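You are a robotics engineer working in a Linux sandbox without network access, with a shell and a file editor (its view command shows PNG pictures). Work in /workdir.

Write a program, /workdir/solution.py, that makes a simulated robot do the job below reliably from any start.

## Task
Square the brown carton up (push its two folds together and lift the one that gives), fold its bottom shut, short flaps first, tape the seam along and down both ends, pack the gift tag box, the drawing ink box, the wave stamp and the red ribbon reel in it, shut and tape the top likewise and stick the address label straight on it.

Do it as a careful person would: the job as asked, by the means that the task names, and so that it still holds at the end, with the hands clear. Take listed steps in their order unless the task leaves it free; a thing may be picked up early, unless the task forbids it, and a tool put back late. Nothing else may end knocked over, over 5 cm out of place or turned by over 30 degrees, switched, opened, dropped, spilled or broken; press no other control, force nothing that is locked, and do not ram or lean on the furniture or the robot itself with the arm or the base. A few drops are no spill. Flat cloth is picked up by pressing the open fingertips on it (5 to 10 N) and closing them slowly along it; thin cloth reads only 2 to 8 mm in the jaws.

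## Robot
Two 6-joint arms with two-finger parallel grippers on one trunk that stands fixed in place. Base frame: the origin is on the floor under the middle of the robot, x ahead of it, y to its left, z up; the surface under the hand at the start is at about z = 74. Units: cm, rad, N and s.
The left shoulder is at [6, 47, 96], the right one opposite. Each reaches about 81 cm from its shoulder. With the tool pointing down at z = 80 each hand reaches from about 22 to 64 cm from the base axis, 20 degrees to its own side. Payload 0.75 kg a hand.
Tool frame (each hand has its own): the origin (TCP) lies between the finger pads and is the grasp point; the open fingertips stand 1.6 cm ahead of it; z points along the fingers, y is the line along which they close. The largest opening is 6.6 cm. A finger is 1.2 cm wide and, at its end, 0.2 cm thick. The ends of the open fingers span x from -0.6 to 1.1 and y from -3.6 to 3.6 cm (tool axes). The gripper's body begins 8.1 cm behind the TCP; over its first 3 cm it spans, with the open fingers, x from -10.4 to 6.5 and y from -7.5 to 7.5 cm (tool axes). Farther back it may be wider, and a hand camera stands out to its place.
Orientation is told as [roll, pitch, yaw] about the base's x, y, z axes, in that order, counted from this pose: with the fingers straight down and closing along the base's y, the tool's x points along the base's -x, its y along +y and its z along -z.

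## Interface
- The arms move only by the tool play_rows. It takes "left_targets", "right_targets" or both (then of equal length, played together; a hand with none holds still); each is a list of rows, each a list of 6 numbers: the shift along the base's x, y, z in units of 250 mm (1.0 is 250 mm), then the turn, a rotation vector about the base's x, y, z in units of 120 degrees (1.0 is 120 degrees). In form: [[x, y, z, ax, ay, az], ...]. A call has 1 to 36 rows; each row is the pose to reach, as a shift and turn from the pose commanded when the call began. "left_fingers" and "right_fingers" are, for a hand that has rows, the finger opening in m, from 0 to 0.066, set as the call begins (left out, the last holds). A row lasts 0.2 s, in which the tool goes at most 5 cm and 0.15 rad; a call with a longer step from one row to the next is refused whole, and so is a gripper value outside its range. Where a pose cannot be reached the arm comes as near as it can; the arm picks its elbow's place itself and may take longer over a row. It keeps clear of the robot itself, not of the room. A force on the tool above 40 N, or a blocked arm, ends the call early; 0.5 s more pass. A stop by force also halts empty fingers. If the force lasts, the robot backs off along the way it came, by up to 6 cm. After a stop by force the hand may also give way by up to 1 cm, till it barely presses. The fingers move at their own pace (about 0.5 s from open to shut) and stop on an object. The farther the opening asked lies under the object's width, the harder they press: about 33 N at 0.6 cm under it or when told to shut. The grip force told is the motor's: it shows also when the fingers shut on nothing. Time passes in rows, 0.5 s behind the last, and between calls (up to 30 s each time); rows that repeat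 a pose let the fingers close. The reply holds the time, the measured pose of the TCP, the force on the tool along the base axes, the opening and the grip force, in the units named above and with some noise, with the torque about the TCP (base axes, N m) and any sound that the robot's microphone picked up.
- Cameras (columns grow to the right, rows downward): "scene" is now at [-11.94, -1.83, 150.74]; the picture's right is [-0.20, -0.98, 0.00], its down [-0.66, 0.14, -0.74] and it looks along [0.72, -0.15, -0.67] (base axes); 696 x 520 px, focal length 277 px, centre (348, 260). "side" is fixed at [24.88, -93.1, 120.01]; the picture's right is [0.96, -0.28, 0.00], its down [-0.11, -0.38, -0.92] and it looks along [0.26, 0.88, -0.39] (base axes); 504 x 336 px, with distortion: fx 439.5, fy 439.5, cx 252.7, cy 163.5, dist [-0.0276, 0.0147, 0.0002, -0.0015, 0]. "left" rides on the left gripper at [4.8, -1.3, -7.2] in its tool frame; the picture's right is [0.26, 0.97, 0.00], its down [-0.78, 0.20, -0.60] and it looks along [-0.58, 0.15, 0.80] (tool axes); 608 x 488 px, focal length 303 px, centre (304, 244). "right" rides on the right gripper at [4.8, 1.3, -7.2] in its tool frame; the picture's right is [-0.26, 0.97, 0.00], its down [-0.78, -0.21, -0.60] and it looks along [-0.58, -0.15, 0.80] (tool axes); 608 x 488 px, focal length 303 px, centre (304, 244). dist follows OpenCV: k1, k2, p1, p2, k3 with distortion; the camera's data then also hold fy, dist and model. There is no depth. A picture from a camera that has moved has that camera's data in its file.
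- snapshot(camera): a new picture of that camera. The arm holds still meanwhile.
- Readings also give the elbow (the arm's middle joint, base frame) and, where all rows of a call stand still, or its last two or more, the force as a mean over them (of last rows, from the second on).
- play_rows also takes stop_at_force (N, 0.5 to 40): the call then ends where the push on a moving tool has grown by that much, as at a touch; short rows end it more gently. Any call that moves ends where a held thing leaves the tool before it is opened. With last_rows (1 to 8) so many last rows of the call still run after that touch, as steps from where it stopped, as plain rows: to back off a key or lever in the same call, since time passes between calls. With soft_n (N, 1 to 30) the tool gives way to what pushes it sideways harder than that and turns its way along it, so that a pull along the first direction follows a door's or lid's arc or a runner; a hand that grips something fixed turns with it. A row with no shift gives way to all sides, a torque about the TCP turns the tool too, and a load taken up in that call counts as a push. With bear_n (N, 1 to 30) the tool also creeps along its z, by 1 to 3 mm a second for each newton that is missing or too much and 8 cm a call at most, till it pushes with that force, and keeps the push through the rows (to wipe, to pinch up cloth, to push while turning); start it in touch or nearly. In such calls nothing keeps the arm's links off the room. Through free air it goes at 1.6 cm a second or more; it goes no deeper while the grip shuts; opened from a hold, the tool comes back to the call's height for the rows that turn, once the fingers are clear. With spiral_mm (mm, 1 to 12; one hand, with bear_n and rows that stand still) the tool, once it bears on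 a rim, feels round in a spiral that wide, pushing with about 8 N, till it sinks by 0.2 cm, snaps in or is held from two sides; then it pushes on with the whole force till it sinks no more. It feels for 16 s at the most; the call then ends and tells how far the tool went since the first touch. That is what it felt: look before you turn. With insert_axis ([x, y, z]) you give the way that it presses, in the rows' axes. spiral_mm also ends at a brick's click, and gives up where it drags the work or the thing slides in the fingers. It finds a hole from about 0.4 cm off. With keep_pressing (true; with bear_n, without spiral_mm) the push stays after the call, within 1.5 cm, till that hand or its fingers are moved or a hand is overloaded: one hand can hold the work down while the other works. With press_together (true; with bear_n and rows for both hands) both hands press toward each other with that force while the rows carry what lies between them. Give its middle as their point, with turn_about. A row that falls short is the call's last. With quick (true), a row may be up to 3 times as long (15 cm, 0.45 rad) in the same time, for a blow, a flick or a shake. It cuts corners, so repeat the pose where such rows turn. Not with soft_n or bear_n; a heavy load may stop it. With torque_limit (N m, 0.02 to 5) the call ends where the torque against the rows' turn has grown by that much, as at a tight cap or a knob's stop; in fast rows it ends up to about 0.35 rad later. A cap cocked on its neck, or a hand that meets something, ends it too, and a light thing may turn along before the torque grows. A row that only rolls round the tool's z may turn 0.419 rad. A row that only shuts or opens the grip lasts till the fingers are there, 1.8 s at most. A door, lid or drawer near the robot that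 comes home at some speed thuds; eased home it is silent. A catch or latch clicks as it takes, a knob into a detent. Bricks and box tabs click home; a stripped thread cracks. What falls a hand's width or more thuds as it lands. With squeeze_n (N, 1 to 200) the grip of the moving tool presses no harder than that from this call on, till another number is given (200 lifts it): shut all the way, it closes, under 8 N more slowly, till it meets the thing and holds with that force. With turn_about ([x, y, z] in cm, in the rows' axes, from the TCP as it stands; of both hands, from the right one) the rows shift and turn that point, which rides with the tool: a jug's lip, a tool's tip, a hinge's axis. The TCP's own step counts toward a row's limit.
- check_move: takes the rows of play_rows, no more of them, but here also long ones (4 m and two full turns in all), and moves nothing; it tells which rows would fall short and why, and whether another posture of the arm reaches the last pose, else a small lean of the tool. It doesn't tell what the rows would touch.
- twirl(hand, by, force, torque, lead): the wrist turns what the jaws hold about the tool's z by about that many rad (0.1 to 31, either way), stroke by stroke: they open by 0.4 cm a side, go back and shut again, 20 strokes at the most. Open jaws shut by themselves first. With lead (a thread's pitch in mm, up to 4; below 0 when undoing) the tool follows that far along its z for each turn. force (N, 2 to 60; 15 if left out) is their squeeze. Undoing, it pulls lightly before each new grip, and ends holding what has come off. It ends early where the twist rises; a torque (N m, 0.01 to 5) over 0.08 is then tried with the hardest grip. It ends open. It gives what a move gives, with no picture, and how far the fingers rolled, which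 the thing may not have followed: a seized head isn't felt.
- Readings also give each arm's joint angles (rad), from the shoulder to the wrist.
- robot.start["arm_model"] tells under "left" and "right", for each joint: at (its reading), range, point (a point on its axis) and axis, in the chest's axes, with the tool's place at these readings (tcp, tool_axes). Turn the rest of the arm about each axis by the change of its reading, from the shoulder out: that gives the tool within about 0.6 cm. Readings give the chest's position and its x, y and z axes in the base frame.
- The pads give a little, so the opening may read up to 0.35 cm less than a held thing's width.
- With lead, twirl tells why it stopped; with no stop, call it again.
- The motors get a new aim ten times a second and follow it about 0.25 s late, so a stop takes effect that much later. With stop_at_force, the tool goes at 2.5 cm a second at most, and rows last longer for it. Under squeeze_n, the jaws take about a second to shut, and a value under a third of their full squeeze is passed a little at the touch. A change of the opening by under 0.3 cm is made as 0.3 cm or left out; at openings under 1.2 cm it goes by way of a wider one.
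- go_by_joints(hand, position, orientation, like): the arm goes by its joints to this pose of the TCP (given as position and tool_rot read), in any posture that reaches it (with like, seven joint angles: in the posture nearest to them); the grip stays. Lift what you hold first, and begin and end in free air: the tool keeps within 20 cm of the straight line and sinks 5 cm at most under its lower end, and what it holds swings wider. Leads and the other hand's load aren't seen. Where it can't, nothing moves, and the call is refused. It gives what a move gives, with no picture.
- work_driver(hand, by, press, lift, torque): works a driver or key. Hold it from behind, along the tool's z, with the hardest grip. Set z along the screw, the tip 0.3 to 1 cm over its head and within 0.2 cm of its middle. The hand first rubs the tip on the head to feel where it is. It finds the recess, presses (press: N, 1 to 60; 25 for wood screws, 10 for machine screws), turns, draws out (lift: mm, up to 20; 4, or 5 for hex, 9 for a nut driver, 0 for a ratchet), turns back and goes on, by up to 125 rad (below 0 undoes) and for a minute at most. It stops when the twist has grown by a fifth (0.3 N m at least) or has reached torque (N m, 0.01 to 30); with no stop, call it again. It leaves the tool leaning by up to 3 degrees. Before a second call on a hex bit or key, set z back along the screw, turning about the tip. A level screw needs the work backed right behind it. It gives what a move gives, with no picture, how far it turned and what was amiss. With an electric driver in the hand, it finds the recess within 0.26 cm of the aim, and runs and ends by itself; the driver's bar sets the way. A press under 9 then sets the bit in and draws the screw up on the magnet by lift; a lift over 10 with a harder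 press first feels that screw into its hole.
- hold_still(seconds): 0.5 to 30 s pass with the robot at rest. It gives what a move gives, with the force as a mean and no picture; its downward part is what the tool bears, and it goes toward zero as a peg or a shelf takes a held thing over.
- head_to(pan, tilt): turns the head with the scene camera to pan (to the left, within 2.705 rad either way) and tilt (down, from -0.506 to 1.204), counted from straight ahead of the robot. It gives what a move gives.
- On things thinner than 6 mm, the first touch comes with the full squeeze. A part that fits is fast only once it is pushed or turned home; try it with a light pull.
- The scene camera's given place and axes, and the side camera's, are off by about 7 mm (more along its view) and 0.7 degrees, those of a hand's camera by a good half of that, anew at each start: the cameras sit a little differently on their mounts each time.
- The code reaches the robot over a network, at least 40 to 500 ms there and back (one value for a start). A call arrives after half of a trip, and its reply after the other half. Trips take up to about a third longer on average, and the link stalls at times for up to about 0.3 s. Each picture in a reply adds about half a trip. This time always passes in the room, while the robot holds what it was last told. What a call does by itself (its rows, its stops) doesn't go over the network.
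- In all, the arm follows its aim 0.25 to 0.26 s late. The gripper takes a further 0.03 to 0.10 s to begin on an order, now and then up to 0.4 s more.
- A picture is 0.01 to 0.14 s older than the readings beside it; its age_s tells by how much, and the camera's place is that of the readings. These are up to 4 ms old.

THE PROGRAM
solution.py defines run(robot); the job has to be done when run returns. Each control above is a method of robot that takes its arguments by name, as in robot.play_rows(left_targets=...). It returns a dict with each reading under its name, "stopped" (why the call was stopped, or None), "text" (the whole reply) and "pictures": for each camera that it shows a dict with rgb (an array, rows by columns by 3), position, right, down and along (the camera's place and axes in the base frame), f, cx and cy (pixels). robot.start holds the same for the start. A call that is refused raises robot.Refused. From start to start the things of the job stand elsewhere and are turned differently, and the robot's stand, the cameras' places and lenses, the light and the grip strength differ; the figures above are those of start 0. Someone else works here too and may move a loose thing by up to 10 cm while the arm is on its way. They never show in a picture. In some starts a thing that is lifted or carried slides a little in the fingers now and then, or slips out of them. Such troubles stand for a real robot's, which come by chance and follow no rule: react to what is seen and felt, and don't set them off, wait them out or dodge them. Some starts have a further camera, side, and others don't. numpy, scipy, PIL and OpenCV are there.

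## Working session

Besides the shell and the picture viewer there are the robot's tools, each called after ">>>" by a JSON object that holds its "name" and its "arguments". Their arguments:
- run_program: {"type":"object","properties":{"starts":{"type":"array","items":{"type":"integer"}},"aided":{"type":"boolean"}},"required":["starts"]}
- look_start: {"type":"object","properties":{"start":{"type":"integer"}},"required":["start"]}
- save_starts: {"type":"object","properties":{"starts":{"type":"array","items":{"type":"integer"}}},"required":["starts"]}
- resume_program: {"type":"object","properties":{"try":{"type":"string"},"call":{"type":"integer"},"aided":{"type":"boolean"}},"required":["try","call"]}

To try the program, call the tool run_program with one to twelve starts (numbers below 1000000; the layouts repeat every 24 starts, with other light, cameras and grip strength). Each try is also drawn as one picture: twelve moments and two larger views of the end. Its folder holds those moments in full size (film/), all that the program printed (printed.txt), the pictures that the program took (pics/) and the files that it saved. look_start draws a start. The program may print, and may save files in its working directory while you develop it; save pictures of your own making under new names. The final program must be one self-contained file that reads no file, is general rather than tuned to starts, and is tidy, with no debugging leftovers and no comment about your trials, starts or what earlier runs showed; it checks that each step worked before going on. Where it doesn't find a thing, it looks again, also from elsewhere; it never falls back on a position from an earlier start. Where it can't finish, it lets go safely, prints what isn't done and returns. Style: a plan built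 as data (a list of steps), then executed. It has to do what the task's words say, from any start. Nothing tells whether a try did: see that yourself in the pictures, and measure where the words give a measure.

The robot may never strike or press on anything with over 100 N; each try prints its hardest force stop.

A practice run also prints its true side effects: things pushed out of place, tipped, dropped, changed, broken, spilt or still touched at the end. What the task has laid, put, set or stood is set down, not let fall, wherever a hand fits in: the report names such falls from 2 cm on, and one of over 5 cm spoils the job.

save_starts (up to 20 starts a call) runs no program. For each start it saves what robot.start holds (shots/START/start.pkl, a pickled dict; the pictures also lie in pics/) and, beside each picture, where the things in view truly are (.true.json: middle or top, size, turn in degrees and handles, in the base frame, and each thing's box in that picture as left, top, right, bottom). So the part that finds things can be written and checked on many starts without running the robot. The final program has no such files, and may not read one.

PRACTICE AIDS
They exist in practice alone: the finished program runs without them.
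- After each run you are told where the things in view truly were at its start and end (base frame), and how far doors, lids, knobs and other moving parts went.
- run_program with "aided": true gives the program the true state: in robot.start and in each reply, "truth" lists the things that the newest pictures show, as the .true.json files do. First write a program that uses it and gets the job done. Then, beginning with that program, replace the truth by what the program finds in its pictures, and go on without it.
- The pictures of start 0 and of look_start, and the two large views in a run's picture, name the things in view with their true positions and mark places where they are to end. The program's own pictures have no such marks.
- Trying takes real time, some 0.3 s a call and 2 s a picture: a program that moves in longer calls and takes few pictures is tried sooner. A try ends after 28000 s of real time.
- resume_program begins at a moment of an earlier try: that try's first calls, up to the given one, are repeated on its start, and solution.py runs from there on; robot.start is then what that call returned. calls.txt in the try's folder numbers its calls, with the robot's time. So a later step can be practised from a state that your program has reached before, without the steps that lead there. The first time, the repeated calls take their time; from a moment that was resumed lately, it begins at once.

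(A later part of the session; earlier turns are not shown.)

```bash
cd /workdir; cat src/g_carton.py
```

```text
# ---------------------------------------------------------------- squaring the carton

FLAT_Y, FLAT_HEADING = -16.5, 18.0
ASTRIDE = 3.0


def on_flat(tube, along, across, z=TABLE + 1.6):
    return placed(vec(along, across, 0), tube, z)


def lay_out_carton(job):
    """Slide the flat carton to where both hands reach its folds, pressing on it with the fingertips."""
    wanted = vec(max(42.5, job.edge + 8.5), FLAT_Y, FLAT_HEADING)
    for _ in range(7):
        job.park()
        tube = find_flat_carton(job.look())
        if tube is None:
            raise Trouble('the flat carton is not to be seen')
        job.tube = tube
        distance, turn = norm(tube[:2] - wanted[:2]), wanted[2] - tube[2]
        log('flat', tube); tc()
        if distance < 1.8 and abs(turn) < 6:
            return
        stages = [tube[:3] + (wanted - tube[:3]) * share for share in np.linspace(0, 1, 5)]
        spots = {'left': (-3, 6, -62, 42), 'right': (-3, -16, 45, 25)}
        ways = {hand: [tip_at(on_flat(stage, along, across), aim(heading, tilt)) for stage in stages]
                for hand, (along, across, heading, tilt) in spots.items()}
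        if job.left.posture_for(ways['left'])[0] < 0.05 or distance > 5:
            ways = {'right': [tip_at(on_flat(vec(*stage[:2], tube[2]), 0, -7), aim(45, 25)) for stage in stages]}
        job.travel({hand: [shifted(way[0], UP * 2)] + way for hand, way in ways.items()}, job.floor, dict.fromkeys(ways, 0))
        drag(job, ways, 7)
    raise Trouble('the flat carton does not slide into place')


def fold_point(tube, angle):
    """The outside of the upper right fold when the side walls stand at this angle."""
    across = -LENGTH / 2 - WIDTH * cosd(angle) - np.interp(angle, (0, 90, 150), (0.3, 0.2, 0))
    return on_flat(tube, 0, across, TABLE + BOARD + WIDTH * sind(angle) + np.interp(angle, (2, 40, 90), (-0.1, 0.2, 0.35)))


def right_hand_at(tube, point, tilt, width):
    """The right hand leaning to the left, with its front fingertip at a point and the other one behind and below it."""
    front = level(tube[2] + 90) * cosd(tilt) + UP * sind(tilt)
    return tip_at(point - front * (width / 2 + 0.1), aim(tube[2] + 90, tilt, -90))


def astride(tube, angle, back=0.0, above=0.0):
    """The right hand with one fingertip on the top wall and the other finger against the fold."""
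    tilt = np.interp(angle, (90, 150), (42, 22))
    overlap = ASTRIDE * (cosd(tilt) + sind(tilt) / tand(max(angle, 90 - tilt)))
    point = at_height(fold_point(tube, angle), TABLE + 2 * BOARD + WIDTH * sind(angle) + above)
    return right_hand_at(tube, point + level(tube[2] + 90) * (overlap - back), tilt, ASTRIDE)


def facing_fold(tube, angle, distance):
    """The open right hand with the fold midway between its fingertips, so far ahead of them."""
    axes = aim(tube[2] + 90, 42, -90)
    return tip_at(fold_point(tube, angle) - axes[:, 2] * distance, axes)


def left_stop(tube, tilt, back=0.0):
    """The left fingertips on the table at the lower left fold."""
    return tip_at(on_flat(tube, 0, LENGTH / 2 + 0.4 + back, TABLE + 0.1), aim(FLAT_HEADING - 100, tilt, -90))


def wall_angle(job, reach=4, turns=(0,)):
    """Find the carton lying on its side; returns how far its side walls stand open."""
    picture = job.look()
    fits = [locate(picture, tube_shape, vec(*job.tube[:3], angle, TABLE), reach, turns, (2, 2, 5, 12, 0)) for angle in (2, 18, 34, 55, 76, 94)]
    fit = max(fits, key=lambda fit: fit.edges * fit.fill)
    fit = refine(picture, tube_shape, fit.values, (1, 1, 3, 8, 0), slack=1)
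    log('tube', fit.values, fit.edges, fit.fill, fit.shown); tc()
    if not fit.good or fit.edges < 0.65:
        raise Trouble('the carton is not to be seen')
    job.tube = fit.values
    job.floor = max(LOW_FLOOR, TABLE + WIDTH * sind(min(job.tube[3], 90)) + 4)
    return job.tube[3]


def find_tube(job):
    job.park()
    return wall_angle(job, 13, range(-40, 41, 8))


def lift_fold(job):
    """Push the two folds of the flat carton together and lift the right one, till it stays somewhat open."""
    tube = job.tube
    leftward, stop = level(tube[2] + 90), left_stop(tube, 31)
    first = right_hand_at(tube, fold_point(tube, 2), 32, 1.3)
    first = shifted(first, UP * (TABLE + TIP * cosd(32) + 0.85 * sind(32) - first[0][2]))
    outside = {'left': left_stop(tube, 31, 1.7), 'right': shifted(first, -leftward * 1.7)}
    job.travel({'left': [shifted(outside['left'], UP * 4), stop, left_stop(tube, 43)],
                'right': [shifted(outside['right'], UP * 4)] + [astride(tube, angle) for angle in (10, 60, 110, 140)]},
               LOW_FLOOR, {'left': 0, 'right': 1.3})
    job.settle(*HANDS)
    job.press(outside, 2)
    job.move({'left': stop, 'right': first}, speed=2, hold=1, push={'left': -leftward * 3 - UP * 3, 'right': leftward * 3 - UP})
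    job.stay(HANDS, 6, push={'left': -leftward * 17 - UP * 7, 'right': leftward * 17})
    arms('folds')
    job.floor = TABLE + WIDTH + 4
    for angle, force, speed in ((7, 17, 2), (14, 13, 2.5), (25, 11, 3), (40, 9, 4), (55, 7, 4), (68, 6, 4), (45, 2, 6)):
        push = unit(stop[0] - fold_point(tube, angle)) * force
        job.move({'left': stop, 'right': right_hand_at(tube, fold_point(tube, angle), 32, 1.3)}, speed=speed, hold=1,
                 push={'left': -at_height(push, 0) - UP * 6, 'right': push})
    job.move({'right': right_hand_at(tube, fold_point(tube, 20) - leftward * 2, 32, 1.3)}, speed=6, push={'right': NONE})
    job.stay(['left'], 2, push={'left': NONE})
    job.move({'left': shifted(stop, leftward * 3 + UP * 5), 'right': facing_fold(tube, 25, 7)}, fingers={'right': 5.5})
    if wall_angle(job, 10) < 10:
        raise Trouble('the fold has not lifted')


def push_back(job):
    """Push the carton back to the right where it has crept away."""
    tube = job.tube
    way = [left_stop(tube, 45, back) for back in (2.5, FLAT_Y - tube[1])]
    job.travel({'left': [shifted(way[0], UP * 3)] + way}, job.floor, {'left': 0})
    job.settle('left')
    job.press({'left': way[0]}, 2)
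    job.move({'left': way[1]}, speed=5, hold=1, push={'left': NONE})
    job.move({'left': shifted(left_stop(tube, 45, FLAT_Y - tube[1] + 4), UP * 3)}, speed=8)
    tube[:2] += level(tube[2] + 90)[:2] * (FLAT_Y - tube[1])


def straddle_fold(job):
    """Put the left hand at the lower left fold as a stop, and the right one astride the upper right fold."""
    tube = job.tube
    angle, stop = tube[3], left_stop(tube, 43)
    job.travel({'left': [shifted(left_stop(tube, 43, 2), UP * 4), stop],
                'right': [facing_fold(tube, angle, 5)] + [astride(tube, stage) for stage in (angle, 90, 140)]},
               job.floor, {'left': 0, 'right': 5.5})
    job.settle(*HANDS)
    job.press({'left': left_stop(tube, 43, 2)}, 2)
    job.move({'left': stop, 'right': facing_fold(tube, angle, 1)}, speed=4, push={'left': -UP * 2})
    job.move({'right': facing_fold(tube, angle, -1.5)}, speed=4)
    job.move({'right': astride(tube, angle, 0.5)}, speed=3, fingers={'right': ASTRIDE})


def push_open(job):
    """Push the side walls upright, then bear on the top so that the carton stays without the stop."""
    tube, arm = job.tube, job.right
    leftward, stop = level(tube[2] + 90), left_stop(tube, 43)

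    def push_to(angle):
        force = np.interp(angle, (20, 60), (7, 5))
        job.move({'left': stop, 'right': astride(tube, angle)}, speed=4,
                 push={'left': -leftward * force - UP * 2, 'right': leftward * force - UP * np.interp(angle, (30, 86), (1, 8))})
        arms(f'{angle:.0f}')

    job.floor = TABLE + WIDTH + 4
    for angle in np.linspace(tube[3], 92, math.ceil(abs(92 - tube[3]) / 15) + 1):
        push_to(angle)
    seen = wall_angle(job)
    if seen < 70:
        raise Trouble('the side walls have not come up')
    if seen < 88:
        angle += 92 - seen
        push_to(angle)
    for _ in range(6):
        job.stay(HANDS, 3, push={'left': NONE, 'right': leftward * 5 - UP * 12})
        arms('bear', ['right'])
        if arm.force[2] > 17:
            break
        arm.trim = arm.trim - UP * np.clip((21 - arm.force[2]) / 15, 0.3, 0.8)
    job.move({'left': [shifted(stop, leftward + UP * 0.7), shifted(stop, leftward * 14 + UP * 12)]}, speed=12)
    job.tube = tube
    return angle


def bend(job, angle):
    """Bend the carton past square as far as it goes and let it spring back."""
    tube, arm = job.tube, job.right
    for stage in np.linspace(angle, 139, 6)[1:]:
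        arm.trim = arm.trim * np.interp(stage, (110, 135), (1, 0.6))
        push = level(tube[2] + 90) * np.interp(stage, (90, 115), (5, 2)) - UP * np.interp(stage, (100, 135), (12, 9))
        job.move({'right': astride(tube, stage)}, speed=5, push={'right': push})
        arms(f'{stage:.0f}', ['right'])
    job.stay(['right'], 17)
    arm.trim = NONE
    job.move({'right': [astride(tube, 139 - 54 * share, 1.5 * share, 2 * share) for share in np.linspace(0.2, 1, 5)]},
             speed=7, push={'right': NONE}, fingers={'right': 5})
    job.move({'right': facing_fold(tube, 88, 7)}, fingers={'right': WIDEST})


def square_carton(job):
    for _ in range(7):
        angle = find_tube(job)
        if angle > 85:
            return
        if job.tube[1] > FLAT_Y + 9:
            push_back(job)
            continue
        if angle < 10:
            lift_fold(job)
        straddle_fold(job)
        bend(job, push_open(job))
    raise Trouble('the carton does not stay square')


# ---------------------------------------------------------------- turning the carton

ON_FLAPS, ON_BOTTOM, HALF_HEIGHT = TABLE + 12.1, TABLE + 5.25, 5.25


@dataclass
class Box:
    """The standing carton; folds as in box_shape."""
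    middle: np.ndarray
    heading: float
    skew: float = 0.0
    folds: np.ndarray = field(default_factory=lambda: np.zeros(4))

    @property
    def along(self):
        return level(self.heading)

    @property
    def across(self):
        return level(self.heading + 90)

    @property
    def top(self):
        return self.middle + UP * HALF_HEIGHT

    @property
    def on_flaps(self):
        return self.middle[2] > ON_BOTTOM + 1

    def hinge(self, flap):
        """The middle of an upper flap's hinge and the way out of the carton there."""
        sign, across = (1, -1)[flap % 2], level(self.heading + 90 - self.skew)
        if flap < 2:
            return self.middle + across * sign * (WIDTH + BOARD) / 2 + UP * LONG_HINGE, self.across * sign
        return self.middle + self.along * sign * (LENGTH + BOARD) / 2 + UP * SHORT_HINGE, np.cross(across, UP) * sign


def fit_box(picture, box, reach, turn):
    shape, guess = box_shape(box.middle[2]), vec(*box.middle[:2], box.heading, 0, *box.folds)
    guesses = [search(picture, shape, guess, reach, turns) for turns in ([0], range(-turn, turn + 1, 6))]
    guesses += [guesses[0] + np.eye(8)[2] * turn for turn in (-8, 8)]
    fits = [refine(picture, shape, start, (2, 2, 8, 8, 10, 10, 10, 10), slack=2) for start in guesses]
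    return refine(picture, shape, max(fits, key=lambda fit: fit.edges * fit.fill).values, (1, 1, 5, 5, 8, 8, 8, 8), slack=1)


def is_clear(fit):
    log('box', fit.values, fit.edges, fit.fill, fit.shown); tc()
    return fit.good and fit.edges > 0.65


def box_fits(job):
    """Fits of the carton, from what is believed of it to ever wider guesses."""
    box = job.box
    for reach, turn in ((12, 30), (28, 84)):
        picture = job.look()
        for long_folds in (box.folds[:2], (0, 50), (50, 50), (0, 0)):
            yield fit_box(picture, replace(box, folds=vec(*long_folds, *box.folds[2:])), reach, turn)


def find_box(job, park=HANDS):
    if park:
        job.park(*park)
    fits, copies = itertools.tee(box_fits(job))
    fit = next(filter(is_clear, fits), None) or max(copies, key=lambda fit: (fit.good, fit.edges * fit.fill))
    if not fit.good:
        raise Trouble('the carton is not to be seen')
    job.box = Box(at_height(fit.values, job.box.middle[2]), fit.values[2], fit.values[3], fit.values[4:])
    job.floor = job.box.middle[2] + LONG_HINGE + FLAP * max(0, *map(cosd, job.box.folds)) + 2.5
    return job.box


def check_unmoved(job):
    """With the hands nearly there, make sure that the carton still stands where it was seen."""
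    box = job.box
    fit = fit_box(job.look(), box, 12, 30)
    if is_clear(fit) and (norm(fit.values[:2] - box.middle[:2]) > 2.5 or abs(fit.values[2] - box.heading) > 10):
        raise Trouble('the carton has been moved')


def work_spot(job, y):
    return vec(np.clip(job.edge + 9.5, 43.5, 44.5), y, 0)


def tip_up(job):
    """Pinch the near flap of the top wall and swing the carton up by a quarter turn."""
    tube = job.tube
    middle, end = on_flat(tube, 0, -WIDTH / 2 * cosd(tube[3]), TABLE + BOARD + WIDTH / 2), work_spot(job, -14.5)
    pinch = yawed(tube[2]) @ vec(-10.7, -1 - WIDTH / 2 * cosd(tube[3]), 7.25)

    def pose(turn, clear=0.0, back=0.0):
        axes = yawed((20 - tube[2]) * turn / 90) @ about(level(tube[2] + 90), turn)
        height = TABLE + clear + (ON_FLAPS - TABLE) * sind(turn) + (BOARD + WIDTH / 2) * cosd(turn)
        return at_height(middle + (end - middle) * turn / 90, height) + axes @ (pinch - level(tube[2]) * back), axes @ aim(tube[2] + 50, 90, 90)

    carry = [pose(turn, 3) for turn in range(0, 91, 15)]
    job.travel({'right': [pose(0, back=5), pose(0)] + carry + [pose(90, -0.3)]}, job.floor, {'right': 4.5})
    job.settle('right')
    job.move({'right': pose(0)}, speed=6, hold=1)
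    job.grip('right', 0, 4, squeeze_n=200)
    if not 0.05 < job.right.width < 0.8:
        raise Trouble('the flap is not in the fingers')
    job.box, job.floor = Box(at_height(end, ON_FLAPS), -70), ON_FLAPS + 15
    job.move({'right': carry}, speed=7, spin=0.4, hold=3)
    job.move({'right': pose(90, -0.3)}, speed=3, hold=2)
    job.grip('right', 3.5, 3)
    job.move({'right': pose(90, back=5)}, speed=8)


def stands(job):
    job.park()
    return job.box is not None and is_clear(fit_box(job.look(), job.box, 12, 30))


def stand_up(job):
    for _ in range(4):
        if stands(job):
            job.tube = None
            return
        job.box = None
        square_carton(job)
        tip_up(job)
    raise Trouble('the carton does not stand')


def each_hand(pairs):
    return {hand: [pair[hand] for pair in pairs] for hand in pairs[0]}


def swinging_way(box, shift, turn, flap, roll, lean):
    """From above an upper flap down to where it is pinched, then along with the carton.  lean: the hand's, in the flap's plane."""
    (hinge, outward), fold = box.hinge(flap), box.folds[flap]
    rise = UP * cosd(fold) - outward * sind(fold)
    axes = about(outward * cosd(fold) + UP * sind(fold), lean) @ aim(heading_of(outward), fold, roll)
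    way = [(box.middle + shift * share + yawed(turn * share) @ (hinge - box.middle + rise * (FLAP - 2)), yawed(turn * share) @ axes)
           for share in np.linspace(0, 1, 7)]
    return [shifted(way[0], rise * 5), *way, shifted(way[-1], yawed(turn) @ rise * 5)]


def swing(job, spot, heading, flap):
    """Pinch a standing flap, this one if it can be reached, and slide the carton to a spot and a heading; False if none can."""
    box = job.box
    shift, turn = at_height(spot - box.middle, 0), heading - box.heading
    flaps = [k for k in dict.fromkeys((flap, 1, 0, 2, 3)) if box.folds[k] < (30 if k < 2 else 20)]
    options = []
    for k, hand, roll, lean in itertools.product(flaps, HANDS, (90, -90), (0, 20, -20)):
        way = swinging_way(box, shift, turn, k, roll, lean)
        room = job.arms[hand].posture_for(way)[0]
        liking = 1 + (k == flap) + (hand == 'right') + 3 * (box.folds[k] < 20) + 0.5 * (lean == 0)
        options.append((min(room, 0.4) + (room > 0.02) * liking, hand, way))
    best, hand, way = max(options, key=lambda option: option[0], default=(-1, None, None))
    if best < -0.05:
        return False
    job.travel({hand: way}, job.floor, {hand: 6.2})
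    job.settle(hand)
    job.move({hand: way[1]}, speed=8)
    job.grip(hand, 0, 4, squeeze_n=200)
    log('pinch', hand, job.arms[hand].width)
    if not 0.05 < job.arms[hand].width < 0.8:
        raise Trouble('the flap is not in the fingers')
    job.box = Box(box.middle + shift, heading, box.skew, box.folds)
    job.move({hand: way[2:-1]}, speed=8, spin=0.5, hold=1)
    job.settle(hand, within=0.5, free=(1, 1, 0))
    job.grip(hand, 3, 2)
    job.move({hand: way[-1]})
    return True


def is_placed(job, y, heading, slack):
    return norm((job.box.middle - work_spot(job, y))[:2]) < slack and abs(job.box.heading - heading) < 2.5 * slack


def bring_box(job, y, heading, flap, slacks=(1.8, 2.7, 3.2, 3.5)):
    for slack in slacks:
        box = find_box(job)
        if is_placed(job, y, heading, slack):
            return box
        if not swing(job, work_spot(job, y), heading, flap):
            slide(job, y, heading, 7)
    raise Trouble('the carton does not come into place')


def turn_round(job):
    """Turn the carton till its ends face the hands, and count its sides from there."""
    box = bring_box(job, -14.5, 110, 3)
    box.heading, box.folds = box.heading - 180, box.folds[[1, 0, 3, 2]]


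# ---------------------------------------------------------------- folding

# How a hand that does not fold holds the carton by its flap: (the flap's angle, share of the way up it).
AT_WALL = (0, 0)


def fold_in(job, flaps, tilt, left_turn, force, folding, brace=AT_WALL, upto=98):
    """Fold in one or both of two opposite flaps; False if they do not give.  folding: the hands that fold."""
    hinges, (braced_angle, braced_share) = dict(zip(HANDS, map(job.box.hinge, flaps))), brace
    rests = {hand: min(job.box.folds[flap], 0 if hand in folding else braced_angle) for hand, flap in zip(HANDS, flaps)}
    first = min(rests[hand] for hand in folding)

    def on_flap(hand, angle, clear=0.4, share=1.0):
        (hinge, outward), radius = hinges[hand], np.interp(angle, (0, 60, 95), (5.8, 4.9, 4.6)) * share
        return tip_at(hinge + UP * (radius * cosd(angle) + clear * sind(angle)) - outward * (radius * sind(angle) - clear * cosd(angle)),
                      aim(heading_of(-outward) + left_turn * (hand == 'left'), tilt))

    def hands(angle, clear=0.4, drift=NONE):
        return {hand: shifted(on_flap(hand, angle, clear), drift) if hand in folding else on_flap(hand, braced_angle, clear - 0.1, braced_share)
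                for hand in HANDS}

    def pushes(angle, pressing):
        return {hand: -pressing * (outward * cosd(angle) + UP * sind(angle) * (hand in folding)) for hand, (_, outward) in hinges.items()}

    def lag(hand):
        return (job.arms[hand].pose[0] - job.arms[hand].goal[0]) @ hinges[hand][1]

    def keep_up():
        """Trim the commands till the soft joints have caught up; False if they are held back."""
        for _ in range(3):
            if sum(map(lag, HANDS)) > 3 or max(norm(arm.force) for arm in job.arms.values()) > min(32, 13 + 2.2 * force):
                return False
            if max(map(lag, HANDS)) < 0.5:
                break
            for hand, arm in job.arms.items():
                arm.catch_up((1, 1, hand in folding))
            job.stay(HANDS, 2)
        return True

    outside = {hand: on_flap(hand, rests[hand], 3) for hand in HANDS}
    job.travel(each_hand([outside, hands(first), hands(45), hands(98)]), job.floor, {'right': 5.4, 'left': 0 if left_turn else 5.4})
    job.settle(*HANDS)
    check_unmoved(job)
    job.move(hands(first), speed=6, push=pushes(first, 0))
    for angle in [*np.arange(75, first, -15)[::-1], 98]:
        drift = sum((hinges[hand][1] * max(0, lag(hand)) for hand in HANDS if hand not in folding), NONE)
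        job.move(hands(angle, drift=drift * (angle < 70)), speed=4, hold=1, push=pushes(angle, force * np.interp(angle - first, (0, 35), (0.3, 1))))
        giving = angle > 90 or keep_up()
        tc(f'fold {angle:.0f} {brace[0]:.0f}', bool(job.box.on_flaps and left_turn and 20 < angle < 70))
        for arm in job.arms.values():
            arm.trim = arm.trim * np.interp(angle, (30, 45, 60, 75), (1, 0.75, 0.5, 0)) * giving
        if not giving or upto <= angle < 90:
            log('give', giving)
            job.move(outside, speed=6, push=dict.fromkeys(HANDS, NONE))
            return giving
    job.stay(HANDS, 10)
    arms('folded')
    job.move(each_hand([hands(70, 1.5), hands(45, 2)]), speed=8, push=dict.fromkeys(HANDS, NONE))
    job.box.folds[[flap for hand, flap in zip(HANDS, flaps) if hand in folding]] = 50
    return True


def crease(job, flap):
    """Straddle an end wall and pinch its half-folded flap far down, so that it springs back to level; False if it did not go."""
    box = job.box
    hinge, outward = box.hinge(flap)

    def pose(width, height):
        return tip_at(hinge + box.across * 1.2 - outward * (width / 2 - max(0.3, width - 3.2)) + UP * height, aim(box.heading + 90, 8))

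    job.travel({'right': [pose(4.5, 8), pose(4.5, -3.5)]}, job.floor, {'right': 4.5})
    job.settle('right')
    job.move({'right': [pose(4.5, 4), pose(4.5, -3.5)]}, speed=6)
    for width, rows in ((3.4, 2), (2.1, 12)):
        job.move({'right': pose(width, -3.5)}, fingers={'right': width}, hold=rows, squeeze_n=14)
    arms('crease', ['right'])
    creased = job.right.width < 2.7 and job.right.pose[0][2] - job.right.goal[0][2] < 1.8
    job.move({'right': pose(4.5, -3.5)}, fingers={'right': 4.5}, hold=1)
    job.move({'right': pose(4.5, 6)}, speed=10)
    return creased


def crease_short_flaps(job):
    for flap in (2, 3):
        for _ in range(4):
            before = job.box.middle
            creased = crease(job, flap)
            if norm(find_box(job).middle - before) < 2.5 and creased:
                job.box.folds[flap] = 88
                break
        else:
            raise Trouble('a short flap does not go down')


def fold_short_flaps(job):
    for _ in range(3):
        before = bring_box(job, -14.5, -70, 1).middle
        if fold_in(job, (3, 2), 58, 0, 3.5, HANDS) and norm(find_box(job).middle - before) < 2.5:
            return crease_short_flaps(job)
    raise Trouble('the short flaps do not fold')


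def see_long_flap(job, flap):
    """How far a long flap has stayed folded in."""
    box, picture, which = find_box(job), job.look(), np.arange(4) == flap
    fits = [refine(picture, box_shape(box.middle[2]), vec(*box.middle[:2], box.heading, box.skew, *np.where(which, fold, box.folds)),
                   (1, 1, 3, 3, *which * 10)) for fold in range(-25, 90, 25)]
    log('flaps', *[(round(fit.values[4 + flap]), round(fit.edges * 100)) for fit in fits])
    box.folds = max(fits, key=lambda fit: fit.edges).values[4:]
    return box.folds[flap]


def brace_for(box, flap):
    """The empty carton on its flaps tips easily: while the other long flap stands, it is held higher up, by that one."""
    other = box.folds[1 - flap]
    return (other + 10, 0.43) if box.on_flaps and other < 35 else AT_WALL


def ease_far_flap(job):
    """Bend the far long flap a little while the near one still stands; later it folds more lightly."""
    for _ in range(3):
        box = bring_box(job, -9, -29, 1)
        if fold_in(job, (0, 1), 52, 25, 9.5, ('left',), brace_for(box, 0), upto=30):
            box.folds[0] = 12
            return


def fold_long_flap(job, flap, slacks):
    """The near flap comes first: half sprung back, it keeps the short flaps out of the far one's way."""
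    if job.box.heading > -50:
        see_long_flap(job, flap)
    for enough, braced in ((43, True), (43, False), (40, True), (40, False), (37, True)):
        box = bring_box(job, -9, -29, 1, slacks)
        fold_in(job, (0, 1), 52, 25, 9.5 if box.on_flaps else 7.5, (HANDS[flap],), brace_for(box, flap) if braced else AT_WALL)
        if see_long_flap(job, flap) > enough:
            return
    raise Trouble('a long flap still stands')
```

```bash
cd /workdir; cat src/d_things.py; cat tl.sh st.sh; ls -d runs/* 2>/dev/null | tail -3; ls | head -30
```

```text
# ---------------------------------------------------------------- the things of the job

LENGTH, WIDTH, BOARD, FLAP = 20.0, 14.0, 0.35, 7.05
LONG_HINGE, SHORT_HINGE = 5.07, 4.68
LABEL_HEIGHT = 81.5


@dataclass(eq=False)
class Goods:
    """A thing to pack.  lies: (length, width, height) and paints for each way that it can lie, the usual one first.
    place: x, y, heading of its length and height of its foot, or None while it is not known to be on the table."""
    name: str
    lies: tuple
    is_round: bool = False
    lie: int = 0
    place: np.ndarray = None

    @property
    def size(self):
        return self.lies[self.lie][0]

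    @property
    def period(self):
        """The least turn after which it looks the same."""
        return 180 if self.size[0] != self.size[1] else 15 if self.is_round else 90

    @property
    def depth(self):
        """How far below its top the fingertips take it."""
        return min(2.4, self.size[2] * 0.64)

    def shape(self, values):
        """Parameters: the place."""
        a, b, c = self.size
        if not self.is_round:
            body = cuboid((-a / 2, a / 2), (-b / 2, b / 2), (0, c))
        else:
            body = drum(0, 0, a / 2, (0, c)) if a == b else drum(0, c / 2, a / 2, (-b / 2, b / 2))[:, [0, 2, 1]]
        return [(self.lies[self.lie][1], placed(body, values, values[3]))]


GOODS = (Goods('gift tag box', (((9.0, 5.2, 3.0), 'teal white'), ((9.0, 3.0, 5.2), 'teal white'), ((5.2, 3.0, 9.0), 'teal white'))),
         Goods('drawing ink box', (((4.2, 4.2, 5.5), 'yellow navy'), ((5.5, 4.2, 4.2), 'yellow navy'))),
         Goods('wave stamp', (((6.4, 4.0, 2.7), 'cream card'), ((6.4, 2.7, 4.0), 'card rubber cream'), ((4.0, 2.7, 6.4), 'card rubber cream'),
                              ((6.4, 4.0, 2.7), 'rubber card cream'))),
         Goods('red ribbon reel', (((5.2, 5.2, 2.4), 'red white'), ((5.2, 2.4, 5.2), 'red white')), is_round=True))


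def placed(points, values, z=0.0):
    return points @ yawed(values[2]).T + vec(values[0], values[1], z)


def label_shape(values):
    """Parameters: x, y, heading of the long side, height."""
    return [('white', placed(cuboid((-5.7, 5.7), (-3.8, 3.8), (0,)), values, values[3]))]


GUN_PARTS = [('blue', cuboid((-6.55, 6.55), (-1.05, 1.05), (-1.4, 1.4))), ('tape blue', drum(12.45, 2.7, 5.3, (-2.5, 2.5))),
             ('blue navy', drum(12.45, 2.7, 3.6, (2.5,)))]
GUN_MIDDLE = TABLE + 2.9


def gun_shape(values):
    """The tape gun on its side.  Parameters: x, y, heading and height of the handle."""
    return [(names, placed(part, values, values[3])) for names, part in GUN_PARTS]


FINGERTIP = np.vstack([cuboid((-0.3, 0.85), (0, 0.2), (TIP,)), cuboid((-0.65, 1.55), (0, 1.26), (-1.5,))])


def fingertip_parts(pose, width):
    return [('robot', pose[0] + ((FINGERTIP + vec(0, width / 2, 0)) * (1, side, 1)) @ pose[1].T) for side in (1, -1)]


def panel(a, b, across, outward):
    return np.array([p + q + r for p in (a, b) for q in (NONE, across) for r in (NONE, outward * BOARD)])


def tube_shape(values):
    """The carton on its side.  Parameters: x, y of the lower wall, heading of the flaps, angle of the side walls, height."""
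    lean = vec(0, -cosd(values[3]), sind(values[3])) * WIDTH + UP * 0.1
    left, right = vec(0, LENGTH / 2, BOARD), vec(0, -LENGTH / 2, BOARD)
    outward = np.cross(lean, vec(1, 0, 0)) / WIDTH
    walls = [(left, right, -UP, LONG_HINGE), (left + lean, right + lean, UP, LONG_HINGE),
             (left, left + lean, outward, SHORT_HINGE), (right, right + lean, -outward, SHORT_HINGE)]
    return [('card', placed(panel(a - vec(hinge + FLAP, 0, 0), b - vec(hinge + FLAP, 0, 0), vec(2 * (hinge + FLAP), 0, 0), n), values, values[4]))
            for a, b, n, hinge in walls]


def box_shape(middle_height):
    """The standing carton.  Parameters: x, y, heading of its length, skew, then how far the upper flaps
    are folded in: left and right long flap, front and back short flap."""
    def shape(values):
        along, across = vec(1, 0, 0), vec(sind(values[3]), cosd(values[3]), 0)
        sides = [(across * sign * WIDTH / 2, along * LENGTH, vec(0, sign, 0), LONG_HINGE) for sign in (1, -1)]
        sides += [(along * sign * LENGTH / 2, across * WIDTH, np.cross(across, UP) * sign, SHORT_HINGE) for sign in (1, -1)]
        parts = [panel(-along * LENGTH / 2 - across * WIDTH / 2, along * LENGTH / 2 - across * WIDTH / 2, across * WIDTH, UP)
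                 + UP * (TABLE - middle_height)] if middle_height < TABLE + FLAP else []
        for (middle, span, outward, hinge), fold in zip(sides, values[4:8]):
            a, b = middle - span / 2 + UP * hinge, middle + span / 2 + UP * hinge
            parts.append(panel(a, b, UP * (TABLE - middle_height - hinge), outward))
            parts.append(panel(a, b, (UP * cosd(fold) - outward * sind(fold)) * FLAP, outward * cosd(fold) + UP * sind(fold)))
        return [('card', placed(part, values, middle_height)) for part in parts]
    return shape
#!/bin/bash
# tl.sh run start t0 t1 : compact taping log
awk -v a=$3 -v b=$4 '$1>=a && $1<=b' /workdir/runs/$1_start$2/log.txt | grep -v ' part ' | awk '/ stage /{s=$3" "$4" "$5" w"$7" h"$8; next} /gun est/{sub(/gun est/,s" est"); s=""} {print}' | sed 's/ bank/ b/g; s/\. / /g; s/\.\]/]/g; s/ez \[[^]]*\]//' | cut -c1-${5:-150}
#!/bin/bash
cd /workdir
for d in runs/$1_*; do echo == $d; grep 'TROUBLE\|ODD' $d/log.txt|cut -c1-${2:-150}; grep '#' $d/log.txt|tail -1; done
runs/094_start96
runs/094_start97
runs/094_start99
b.sh
dev
pics
runs
shots
solution.py
src
st.sh
start0
tf.sh
tl.sh
tmp
```

```bash
cd /workdir; grep -n 'TROUBLE\|ODD\|#' runs/094_start18/log.txt | cut -c1-170 | tail -22; awk '$1>=930 && $1<=1130' runs/094_start99/log.txt | cut -c1-230 | head -60
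```

```text
2:43 #35 find the things and calibrate the arms
4:62 #48 move the tape gun aside
14:161 #114 move the near goods aside
23:201 #143 lay the flat carton out
30:252 #181 move the other goods aside
56:351 #246 square the carton up
61:379 #258 stand it on its top flaps
82:445 #299 fold the short bottom flaps
94:478 #320 ease the far long bottom flap
112:507 #344 fold the near long bottom flap
130:533 #366 fold the far long bottom flap
136:553 TROUBLE in tape the bottom : stopped in row 9 (right hand): the held thing left the tool; the commanded pose is now the measured one ['tape_seam:2188', 'travel:48
140:579 TROUBLE in tape the bottom : stopped in row 4 (right hand): the force on the tool passed its limit at 43 N (the readings are from after the stop); the commanded p
143:593 TROUBLE in tape the bottom : stopped in row 4 (right hand): the force on the tool passed its limit at 40 N (the readings are from after the stop); the commanded p
230:696 TROUBLE in tape the bottom : the tape does not stick ['tape_seam:2191', 'start_tape:2123']
940 squeezed L [46.5 -2.1 85.1] d [0.2 -0. 0.1] F [-2. 7. 2.] w 0.0 R [38. -17.2 84.5] d [0.2 0.1 -0.1] F [-4. -5. 1.] w 6.6
944 slid L [44.3 -5.9 84.8] d [0.6 0.2 0.2] F [2. 4. 2.] w 0.0 R [43. -23.8 84.6] d [-0.1 0.1 0.] F [-4. -4. 3.] w 6.6
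953 box [43.7 -15. -3.3 -0.3 90.5 90.2 80.6 90.] 0.9 0.9 1.0
953 TRUE c [43.7 -14.9 86.1] ex -3.8 ez [0.0, -0.0, -1.0] th 89 bb90 fb90 lb92 rb93
964 squeezed L [44.3 -6. 83.4] d [0.3 0.1 0.2] F [-3. 13. 2.] w 0.0 R [43.5 -23.9 83.2] d [0.3 -0.1 0.] F [-3. -11. 2.] w 4.0
966 risen (np.float64(-0.1), 93, 94) (np.float64(0.0), 92, 93) (np.float64(0.1), 91, 93) (np.float64(9.5), 44, 70)
966 TRUE c [43.6 -14.9 86.2] ex -4.8 ez [-0.0, -0.01, -1.0] th 89 bb90 fb90 lb92 rb93
978 box [43.6 -14.9 -3.8 -0.2 90.9 90.4 76.8 90.] 0.9 0.9 1.0
978 TRUE c [43.6 -15. 86.1] ex -4.2 ez [0.0, -0.0, -1.0] th 89 bb90 fb90 lb92 rb92
992 squeezed L [44.3 -6.1 83.1] d [0.3 -0.1 -0.1] F [-2. 17. 3.] w 0.0 R [43.3 -24. 83.2] d [0.2 -0.2 0.] F [-4. -13. 2.] w 4.0
994 risen (np.float64(4.3), 59, 93) (np.float64(4.5), 60, 93) (np.float64(4.7), 65, 93) (np.float64(5.0), 60, 93)
994 TRUE c [43.5 -14.7 91.1] ex -5.3 ez [-0.02, -0.14, -0.99] th 89 bb90 fb90 lb91 rb92
1016 box [39. -15.1 -3.3 0.8 -1. 0.7 1.3 -2.7] 0.9 0.9 0.8
1016 TRUE c [39.1 -15.1 86.1] ex -3.7 ez [-0.0, -0.0, -1.0] th 89 bb90 fb90 lb90 rb90
1016 blues -57 -56 -57 -58 -60 -60 -61 -63 -63 -63
1016 TROUBLE in turn the carton over : the carton has not turned over ['turn_over:2340']
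1020 box [38.8 -15.1 -3.4 -0.6 86.6 88.1 90. 90.] 0.9 0.9 0.7
1020 TRUE c [39.1 -15.1 86.1] ex -3.7 ez [-0.0, -0.0, -1.0] th 89 bb90 fb90 lb90 rb90
1032 squeezed L [39.4 -6.2 84.8] d [0.4 0.1 0.2] F [-2. 7. 1.] w 0.0 R [38.6 -24.1 84.6] d [0.4 -0.2 0.] F [-2. -5. 2.] w 6.6
1036 slid L [43.9 -6. 84.9] d [0.2 0.1 0.3] F [-4. 8. 3.] w 0.0 R [43.2 -24. 84.7] d [0.2 -0.1 0.1] F [-3. -5. 2.] w 6.6
1044 box [38.8 -14.7 -3.4 -1.1 85.7 87.2 90. 90.] 0.9 0.9 0.7
1044 TRUE c [39.1 -14.7 86.1] ex -3.7 ez [-0.0, -0.0, -1.0] th 89 bb90 fb90 lb90 rb90
1056 squeezed L [39.4 -5.8 84.7] d [0.3 0.1 0.1] F [-2. 9. 2.] w 0.0 R [38.6 -23.7 84.5] d [0.3 -0.2 -0.] F [-2. -7. 1.] w 6.6
1059 slid L [44.2 -6. 84.9] d [0.4 0.2 0.3] F [-4. 12. 2.] w 0.0 R [43.2 -23.9 84.5] d [0.1 -0. -0.] F [-4. -8. 2.] w 6.6
1068 box [38.9 -14.7 -3. -1. 85.6 87.5 90. 90.] 0.9 0.9 0.7
1068 TRUE c [39.2 -14.7 86.1] ex -3.4 ez [-0.0, -0.0, -1.0] th 89 bb90 fb90 lb90 rb90
1080 squeezed L [39.5 -5.8 84.8] d [0.4 0. 0.2] F [-1. 11. 2.] w 0.0 R [38.7 -23.7 84.5] d [0.4 -0.1 -0.] F [-2. -10. 2.] w 6.6
1083 slid L [43.9 -6.1 84.8] d [0.1 0. 0.2] F [-3. 13. 2.] w 0.0 R [43.2 -24. 84.5] d [0.1 -0.1 -0.1] F [-5. -9. 2.] w 6.6
1092 box [38.9 -14.8 -2.8 -0.8 85.5 88. 90. 90.] 0.9 0.9 0.7
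1092 TRUE c [39.3 -14.8 86.1] ex -3.1 ez [0.0, -0.0, -1.0] th 89 bb90 fb90 lb90 rb90
1105 squeezed L [39.5 -5.9 84.7] d [0.4 0.1 0.1] F [-3. 13. 2.] w 0.0 R [38.9 -23.8 84.5] d [0.4 -0.1 -0.1] F [-2. -11. 1.] w 6.6
1108 slid L [44. -6. 84.6] d [0.3 0.2 0.] F [-4. 12. 3.] w 0.0 R [43.2 -23.9 84.7] d [0.2 -0. 0.1] F [-3. -10. 1.] w 6.6
1117 box [38.9 -14.7 -2.6 -1. 85.1 88. 90. 90.] 0.9 0.9 0.8
1117 TRUE c [39.2 -14.7 86.1] ex -2.8 ez [-0.0, -0.0, -1.0] th 89 bb90 fb90 lb90 rb90
1128 squeezed L [39.5 -5.9 84.9] d [0.4 -0. 0.3] F [-1. 14. 2.] w 0.0 R [38.8 -23.7 84.7] d [0.3 -0.1 0.1] F [-2. -12. 2.] w 6.6
```

```bash
cd /workdir; grep -h 'risen' runs/09[0-4]_*/log.txt | cut -c1-120 | head -70; cat dev/harness.py | head -120
```

```text
1051 risen (np.float64(4.5), 57, 97) (np.float64(5.5), 56, 96) (np.float64(5.7), 56, 96) (np.float64(5.9), 53, 96)
700 risen (np.float64(5.1), 51, 95) (np.float64(6.5), 60, 93) (np.float64(6.6), 62, 93) (np.float64(6.8), 64, 93)
1000 risen (np.float64(3.1), 47, 97) (np.float64(5.0), 60, 96) (np.float64(5.7), 67, 96) (np.float64(5.9), 66, 95)
753 risen (np.float64(5.2), 66, 95) (np.float64(5.4), 63, 95) (np.float64(5.6), 67, 95) (np.float64(5.9), 61, 95)
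904 risen (np.float64(0.1), 33, 97) (np.float64(4.8), 45, 95) (np.float64(5.5), 52, 94) (np.float64(6.0), 54, 93)
831 risen (np.float64(2.9), 48, 94) (np.float64(4.9), 51, 94) (np.float64(5.5), 53, 93) (np.float64(5.6), 54, 93)
904 risen (np.float64(3.7), 42, 96) (np.float64(5.4), 50, 96) (np.float64(6.1), 50, 95) (np.float64(6.4), 54, 94)
1306 risen (np.float64(5.4), 63, 94) (np.float64(5.6), 62, 93) (np.float64(5.7), 67, 93) (np.float64(6.1), 61, 93)
719 risen (np.float64(3.3), 50, 95) (np.float64(4.9), 58, 95) (np.float64(6.1), 64, 95) (np.float64(6.3), 64, 94)
804 risen (np.float64(3.0), 38, 94) (np.float64(6.4), 62, 94) (np.float64(6.5), 61, 94) (np.float64(6.7), 60, 94)
811 risen (np.float64(0.3), 51, 96) (np.float64(2.3), 35, 93) (np.float64(5.9), 26, 85) (np.float64(6.0), 25, 85)
838 risen (np.float64(1.9), 25, 96) (np.float64(4.9), 46, 97) (np.float64(6.1), 53, 94) (np.float64(6.2), 51, 93)
870 risen (np.float64(4.1), 53, 93) (np.float64(4.3), 51, 93) (np.float64(4.4), 50, 93) (np.float64(7.9), 41, 87)
891 risen (np.float64(1.1), 33, 96) (np.float64(4.6), 53, 94) (np.float64(5.7), 54, 92) (np.float64(5.8), 54, 92)
806 risen (np.float64(4.2), 46, 95) (np.float64(6.3), 61, 96) (np.float64(6.4), 61, 95) (np.float64(6.5), 64, 95)
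638 risen (np.float64(3.1), 44, 96) (np.float64(5.9), 68, 96) (np.float64(6.0), 65, 96) (np.float64(6.1), 65, 96)
1131 risen (np.float64(5.5), 75, 94) (np.float64(5.7), 72, 93) (np.float64(5.8), 72, 93) (np.float64(6.0), 70, 93)
691 risen (np.float64(5.1), 61, 94) (np.float64(5.2), 61, 94) (np.float64(5.8), 71, 93) (np.float64(6.0), 70, 93)
764 risen (np.float64(-0.5), 38, 95) (np.float64(4.9), 45, 95) (np.float64(6.3), 56, 94) (np.float64(6.5), 55, 94)
1296 risen (np.float64(5.3), 66, 95) (np.float64(5.9), 67, 95) (np.float64(6.0), 67, 94) (np.float64(6.1), 68, 94)
686 risen (np.float64(2.3), 34, 95) (np.float64(4.9), 42, 96) (np.float64(5.7), 49, 95) (np.float64(6.1), 49, 94)
964 risen (np.float64(-0.6), 32, 94) (np.float64(4.9), 52, 93) (np.float64(5.5), 60, 93) (np.float64(5.8), 52, 92)
1026 risen (np.float64(5.4), 69, 95) (np.float64(5.9), 75, 94) (np.float64(6.0), 73, 94) (np.float64(6.2), 72, 94)
782 risen (np.float64(2.9), 35, 95) (np.float64(6.0), 50, 96) (np.float64(6.7), 53, 95) (np.float64(6.8), 56, 94)
679 risen (np.float64(2.7), 37, 93) (np.float64(5.1), 51, 93) (np.float64(6.1), 55, 92) (np.float64(6.3), 56, 91)
776 risen (np.float64(0.4), 43, 96) (np.float64(4.4), 49, 95) (np.float64(5.8), 59, 94) (np.float64(6.0), 57, 94)
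841 risen (np.float64(5.0), 62, 94) (np.float64(5.2), 62, 94) (np.float64(5.7), 66, 93) (np.float64(5.8), 61, 93)
885 risen (np.float64(5.3), 94, 93) (np.float64(5.5), 92, 93) (np.float64(5.7), 91, 93) (np.float64(5.9), 93, 92)
878 risen (np.float64(0.1), 27, 94) (np.float64(4.8), 42, 93) (np.float64(6.4), 53, 92) (np.float64(6.6), 52, 92)
1047 risen (np.float64(5.0), 56, 97) (np.float64(5.2), 56, 96) (np.float64(6.1), 65, 96) (np.float64(6.3), 57, 95)
926 risen (np.float64(4.7), 48, 94) (np.float64(5.0), 49, 94) (np.float64(6.0), 55, 92) (np.float64(6.1), 54, 92)
870 risen (np.float64(5.6), 70, 94) (np.float64(5.8), 74, 93) (np.float64(5.9), 72, 93) (np.float64(6.0), 75, 93)
777 risen (np.float64(4.0), 56, 95) (np.float64(5.7), 67, 95) (np.float64(5.9), 68, 95) (np.float64(6.0), 68, 95)
832 risen (np.float64(3.1), 33, 94) (np.float64(6.0), 55, 95) (np.float64(6.1), 55, 95) (np.float64(6.3), 55, 94)
787 risen (np.float64(4.6), 43, 95) (np.float64(5.4), 44, 95) (np.float64(6.5), 57, 94) (np.float64(6.6), 61, 94)
820 risen (np.float64(4.7), 66, 94) (np.float64(4.8), 65, 94) (np.float64(5.7), 66, 93) (np.float64(5.8), 68, 93)
704 risen (np.float64(5.6), 63, 98) (np.float64(5.7), 61, 97) (np.float64(5.9), 61, 97) (np.float64(6.1), 61, 97)
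966 risen (np.float64(-0.1), 93, 94) (np.float64(0.0), 92, 93) (np.float64(0.1), 91, 93) (np.float64(9.5), 44, 70)
994 risen (np.float64(4.3), 59, 93) (np.float64(4.5), 60, 93) (np.float64(4.7), 65, 93) (np.float64(5.0), 60, 93)
1394 risen (np.float64(-0.3), 95, 95) (np.float64(-0.1), 96, 94) (np.float64(0.1), 98, 94) (np.float64(6.7), 35, 74)
1470 risen (np.float64(-0.2), 97, 95) (np.float64(-0.0), 95, 95) (np.float64(0.1), 95, 95) (np.float64(7.6), 36, 72)
1566 risen (np.float64(-0.2), 100, 95) (np.float64(-0.0), 100, 95) (np.float64(0.1), 100, 95) (np.float64(7.8), 35, 71)


# ================= DEV HARNESS =================
import glob, pickle, os, traceback
np.set_printoptions(precision=1, suppress=True, linewidth=170)
STOP = None; FROM = None; EXTRA = None; QUIET = True
def freeze(o):
    if isinstance(o, dict): return ('#dict', [(freeze(k), freeze(v)) for k, v in o.items()])
    if isinstance(o, (list, tuple, set)): return ('#' + type(o).__name__, [freeze(v) for v in o])
    if type(o).__name__ in globals() and hasattr(o, '__dict__'): return ('#obj', type(o).__name__, freeze(o.__dict__))
    return o
def thaw(o):
    if not isinstance(o, tuple): return o
    if o[0] == '#goods': return o[1]
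    if o[0] == '#dict': return {thaw(k): thaw(v) for k, v in o[1]}
    if o[0] == '#obj':
        x = object.__new__(globals()[o[1]]); x.__dict__.update(thaw(o[2])); return x
    return {'#list': list, '#tuple': tuple, '#set': set}[o[0]](thaw(v) for v in o[1])
class Spy:
    def __init__(s, robot):
        s.r = robot; s.start = robot.start; s.Refused = robot.Refused; s.n = 0; s.t = robot.start['t']; s.pics = 0
        s.truth = {t['name']: t for t in robot.start.get('truth', [])}; s.fresh = {}; s.shots = []; s.job = None; s.step = ''; s.pending = None
    def __getattr__(s, name):
        def call(**k):
            if s.pending:
                n, st, hs = s.pending; s.pending = None
                open('trace.txt', 'a').write(re.sub(r' +', ' ', f'{n} {s.t:.0f} ' + '>'.join(st[-3:]) + ''.join(f' {h[0].upper()} {a.goal[0]} d{a.pose[0] - a.goal[0]} F{np.round(a.force)} w{a.width}' for h in hs for a in [s.job.arms[h]])).replace('[ ', '[').replace('. ', ' ').replace('.]', ']') + '\n')
            r = getattr(s.r, name)(**k); s.n += 1; s.t = r.get('t', s.t)
            if name == 'play_rows':
                s.pending = (s.n, [f.name for f in traceback.extract_stack()[:-1] if f.name not in ('go', 'run', 'execute', '<module>', '_run_code', '_run_module_as_main', 'play', '_play_till_stop', 'call')], [h for h in HANDS if h + '_targets' in k])
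            if r.get('stopped'): log('STOP', r['stopped'][:120])
            odd = [x for x in r if not x.startswith(('left_', 'right_', 'chest', 'head')) and not x.startswith(('stops so', 'stopped in', 'taken')) and 'joints allow' not in x and x not in ('t', 'stopped', 'text', 'pictures', 'truth', 'heard')]
            if odd: log('ODD', s.n, name, {x: str(r[x])[:150] for x in odd})
            open('text.txt', 'a').write(f'#{s.n} {name} ' + r.get('text', '')[:1500] + '\n')
            if r.get('heard') and 'rip' not in r['heard'] or 'snap' in str(r.get('heard')): log('heard', r['heard'])
            if name == 'snapshot':
                s.pics += 1; s.fresh = {t['name']: t for t in r.get('truth', [])}; s.truth.update(s.fresh)
                raw = {a: b for a, b in r['pictures'][k['camera']].items() if a != 'rgb'}
                s.shots.append(dict(n=s.n, t=s.t, step=s.step, camera=k['camera'], raw=raw, truth=s.fresh, job=state(s.job)))
                pickle.dump(s.shots, open('shots.pkl', 'wb'))
            return r
        return call
_print = print
def print(*a):
    _print(' '.join(map(str, a))[:110])
def state(job): return freeze({k: v for k, v in job.__dict__.items() if k != 'robot'})
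def log(*a):
    t = ' '.join([f'{SPY.t:.0f}'] + [str(np.round(x, 1) if isinstance(x, (float, np.ndarray)) else x) for x in a])
    t = re.sub(r' +', ' ', t).replace('[ ', '[').replace(' ]', ']')
    open('log.txt', 'a').write(t + '\n')
    if not QUIET: print(t)
def true_carton(T=None):
    T = {k[13:]: v for k, v in (SPY.fresh if T is None else T).items() if k.startswith('brown carton')}
    a = [T[k]['now'] for k in ('left wall', 'right wall') if k in T] + [180 - T[k]['now'] for k in ('back wall',) if k in T]
    th = math.radians(a[0]) if a else math.pi / 2
    e = vec(math.cos(th), -math.sin(th), 0); n = vec(math.sin(th), math.cos(th), 0)
    mid = {'front': -7 * e + vec(0, .175, 0), 'back': 7 * e - vec(0, .175, 0), 'left': vec(-10, 0, 0) - .175 * n, 'right': vec(10, 0, 0) + .175 * n}
    P = []
    for k, t in T.items():
        w = k.split()
        if k == '': P.append((mid['front'], t['centre']))
        elif k.endswith('wall'): P.append((mid[w[0]], t['centre']))
        elif k.endswith('flap'): P.append((mid[w[0]] + UP * (5.07 if w[0] in ('front', 'back') else 4.68) * (1 if w[1] == 'top' else -1), t['pivot']))
    if len(P) < 3: return None
    A = np.array([p[0] for p in P]); B = np.array([p[1] for p in P], float)
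    K = Rotation.align_vectors(B - B.mean(0), A - A.mean(0))[0].as_matrix(); c = B.mean(0) - K @ A.mean(0)
    return c, K, math.degrees(th), {''.join(x[0] for x in k.split()[:2]): round(t['now']) for k, t in sorted(T.items()) if k.endswith('flap')}
def tc(tag='', snap=False):
    if snap: SPY.snapshot(camera='scene')
    r = true_carton()
    if r: log(tag, 'TRUE c', r[0], 'ex', round(heading_of(r[1][:, 0]), 1), 'ez', str(np.round(r[1][:, 2], 2).tolist()), 'th', round(r[2]), ' '.join(f'{k}{v}' for k, v in r[3].items() if abs(v) > 4))
def ti(name):
    t = SPY.fresh.get(name)
    return (vec(*t['centre']), t['yaw'], t.get('tilt')) if t else None
def true_gun(T, near):
    t = T.get('blue tape gun')
    if not t: return None
    H = vec(*t['handles'][0]); d = vec(*t['centre']) - H
    def res(x):
        G = exp_rot(x)
        return [*(G @ vec(9.37, 1.8, 0) - d) * 5, math.degrees(math.acos(np.clip(G[2, 2], -1, 1))) - t['tilt'], wrap(heading_of(G[:, 0]) - t['yaw']) * math.hypot(G[0, 0], G[1, 0]) * .5]
    return H, exp_rot(least_squares(res, log_rot(near)).x)
def tg(*fit):
    job = SPY.job; box = job.box; G = job.right.pose[1] @ job.gun_hold[1].T; t = true_gun(SPY.fresh, G); c = true_carton(); B = np.array([box.along, box.across, UP])
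    o = ['gun est', B @ (on_gun(job, ROLLER) - box.top), 'bank', round(math.degrees(G[2, 2]))]
    if t and c:
        ex = c[1][:, 0] * np.sign(c[1][:, 0] @ box.along); B = np.array([ex, np.cross(UP, ex), UP])
        o += ['TRUE', B @ (t[0] + t[1] @ ROLLER - c[0] - UP * 5.25), 'bank', round(math.degrees(t[1][2, 2])), 'yaw', round(math.degrees(t[1][:, 2] @ ex)), 'lean', round(math.degrees(math.atan2(t[1][:, 0] @ ex, -t[1][2, 0])))]
    log(*o, 'F', np.round(B @ job.right.force), *fit)
def arms(tag='', hands=HANDS):
    log(tag, *[x for h in hands for a in [SPY.job.arms[h]] for x in (h[0].upper(), a.pose[0], 'd', a.pose[0] - a.goal[0], 'F', np.round(a.force), 'w', a.width)])
def run(robot):
    global SPY
    SPY = Spy(robot); job = SPY.job = Job(SPY); first = 0; saved = []
    if robot.start['t'] > 0:
        for f in sorted(glob.glob('/workdir/runs/*/steps.pkl'), reverse=True):
            hit = [e for e in pickle.load(open(f, 'rb')) if -6 < e['t'] - SPY.t < 3 and all(abs(e['p'][h] - job.arms[h].joints).max() < 0.02 for h in HANDS if len(e['p'][h]) == 6) and len(e['p']['left']) == 6]
            if hit:
                e = hit[-1]
                if FROM: e = ([x for x in hit if x['next'] == FROM] or hit)[0]
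                job.__dict__.update(thaw(e['job'])); job.left, job.right = job.arms['left'], job.arms['right']; job.held = {h: v and (next(g for g in job.goods if g.name == v[0].name), v[1]) for h, v in job.held.items()}; SPY.n = e['n']
                for a in job.arms.values():
                    for k, v in Arm(a.name).__dict__.items(): a.__dict__.setdefault(k, v)
                name = FROM or e['next']; first = [p[0] for p in PLAN].index(name) if name else len(PLAN); print('resumed', f[14:17], name); break
        else: print('NO STATE'); return
    def wrapped(i, what, act):
        def go(job, *a):
            SPY.step = what
            try: act(job, *a)
            except Exception as e:
                log('TROUBLE in', what, ':', str(e)[:150], [f.name + ':' + str(f.lineno) for f in traceback.extract_tb(e.__traceback__)[1:(4 if isinstance(e, Trouble) else 12)]]); raise
            saved.append(dict(t=SPY.t, n=SPY.n, p={h: job.arms[h].joints - job.arms[h].misread for h in HANDS}, job=state(job), next=PLAN[i + 1][0] if i + 1 < len(PLAN) else None))
            pickle.dump(saved, open('steps.pkl', 'wb')); log(f'#{SPY.n} {what}')
        return go
    last = [p[0] for p in PLAN].index(STOP) + 1 if STOP else len(PLAN)
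    execute(job, [(p[0], wrapped(i, p[0], p[1]), *p[2:]) for i, p in enumerate(PLAN)][first:last])
    if EXTRA and 'hands clear' in SPY.step: EXTRA(job)
    print('pictures', SPY.pics, 'last step:', SPY.step, SPY.n)
def inspect(job):
    b = job.box
```

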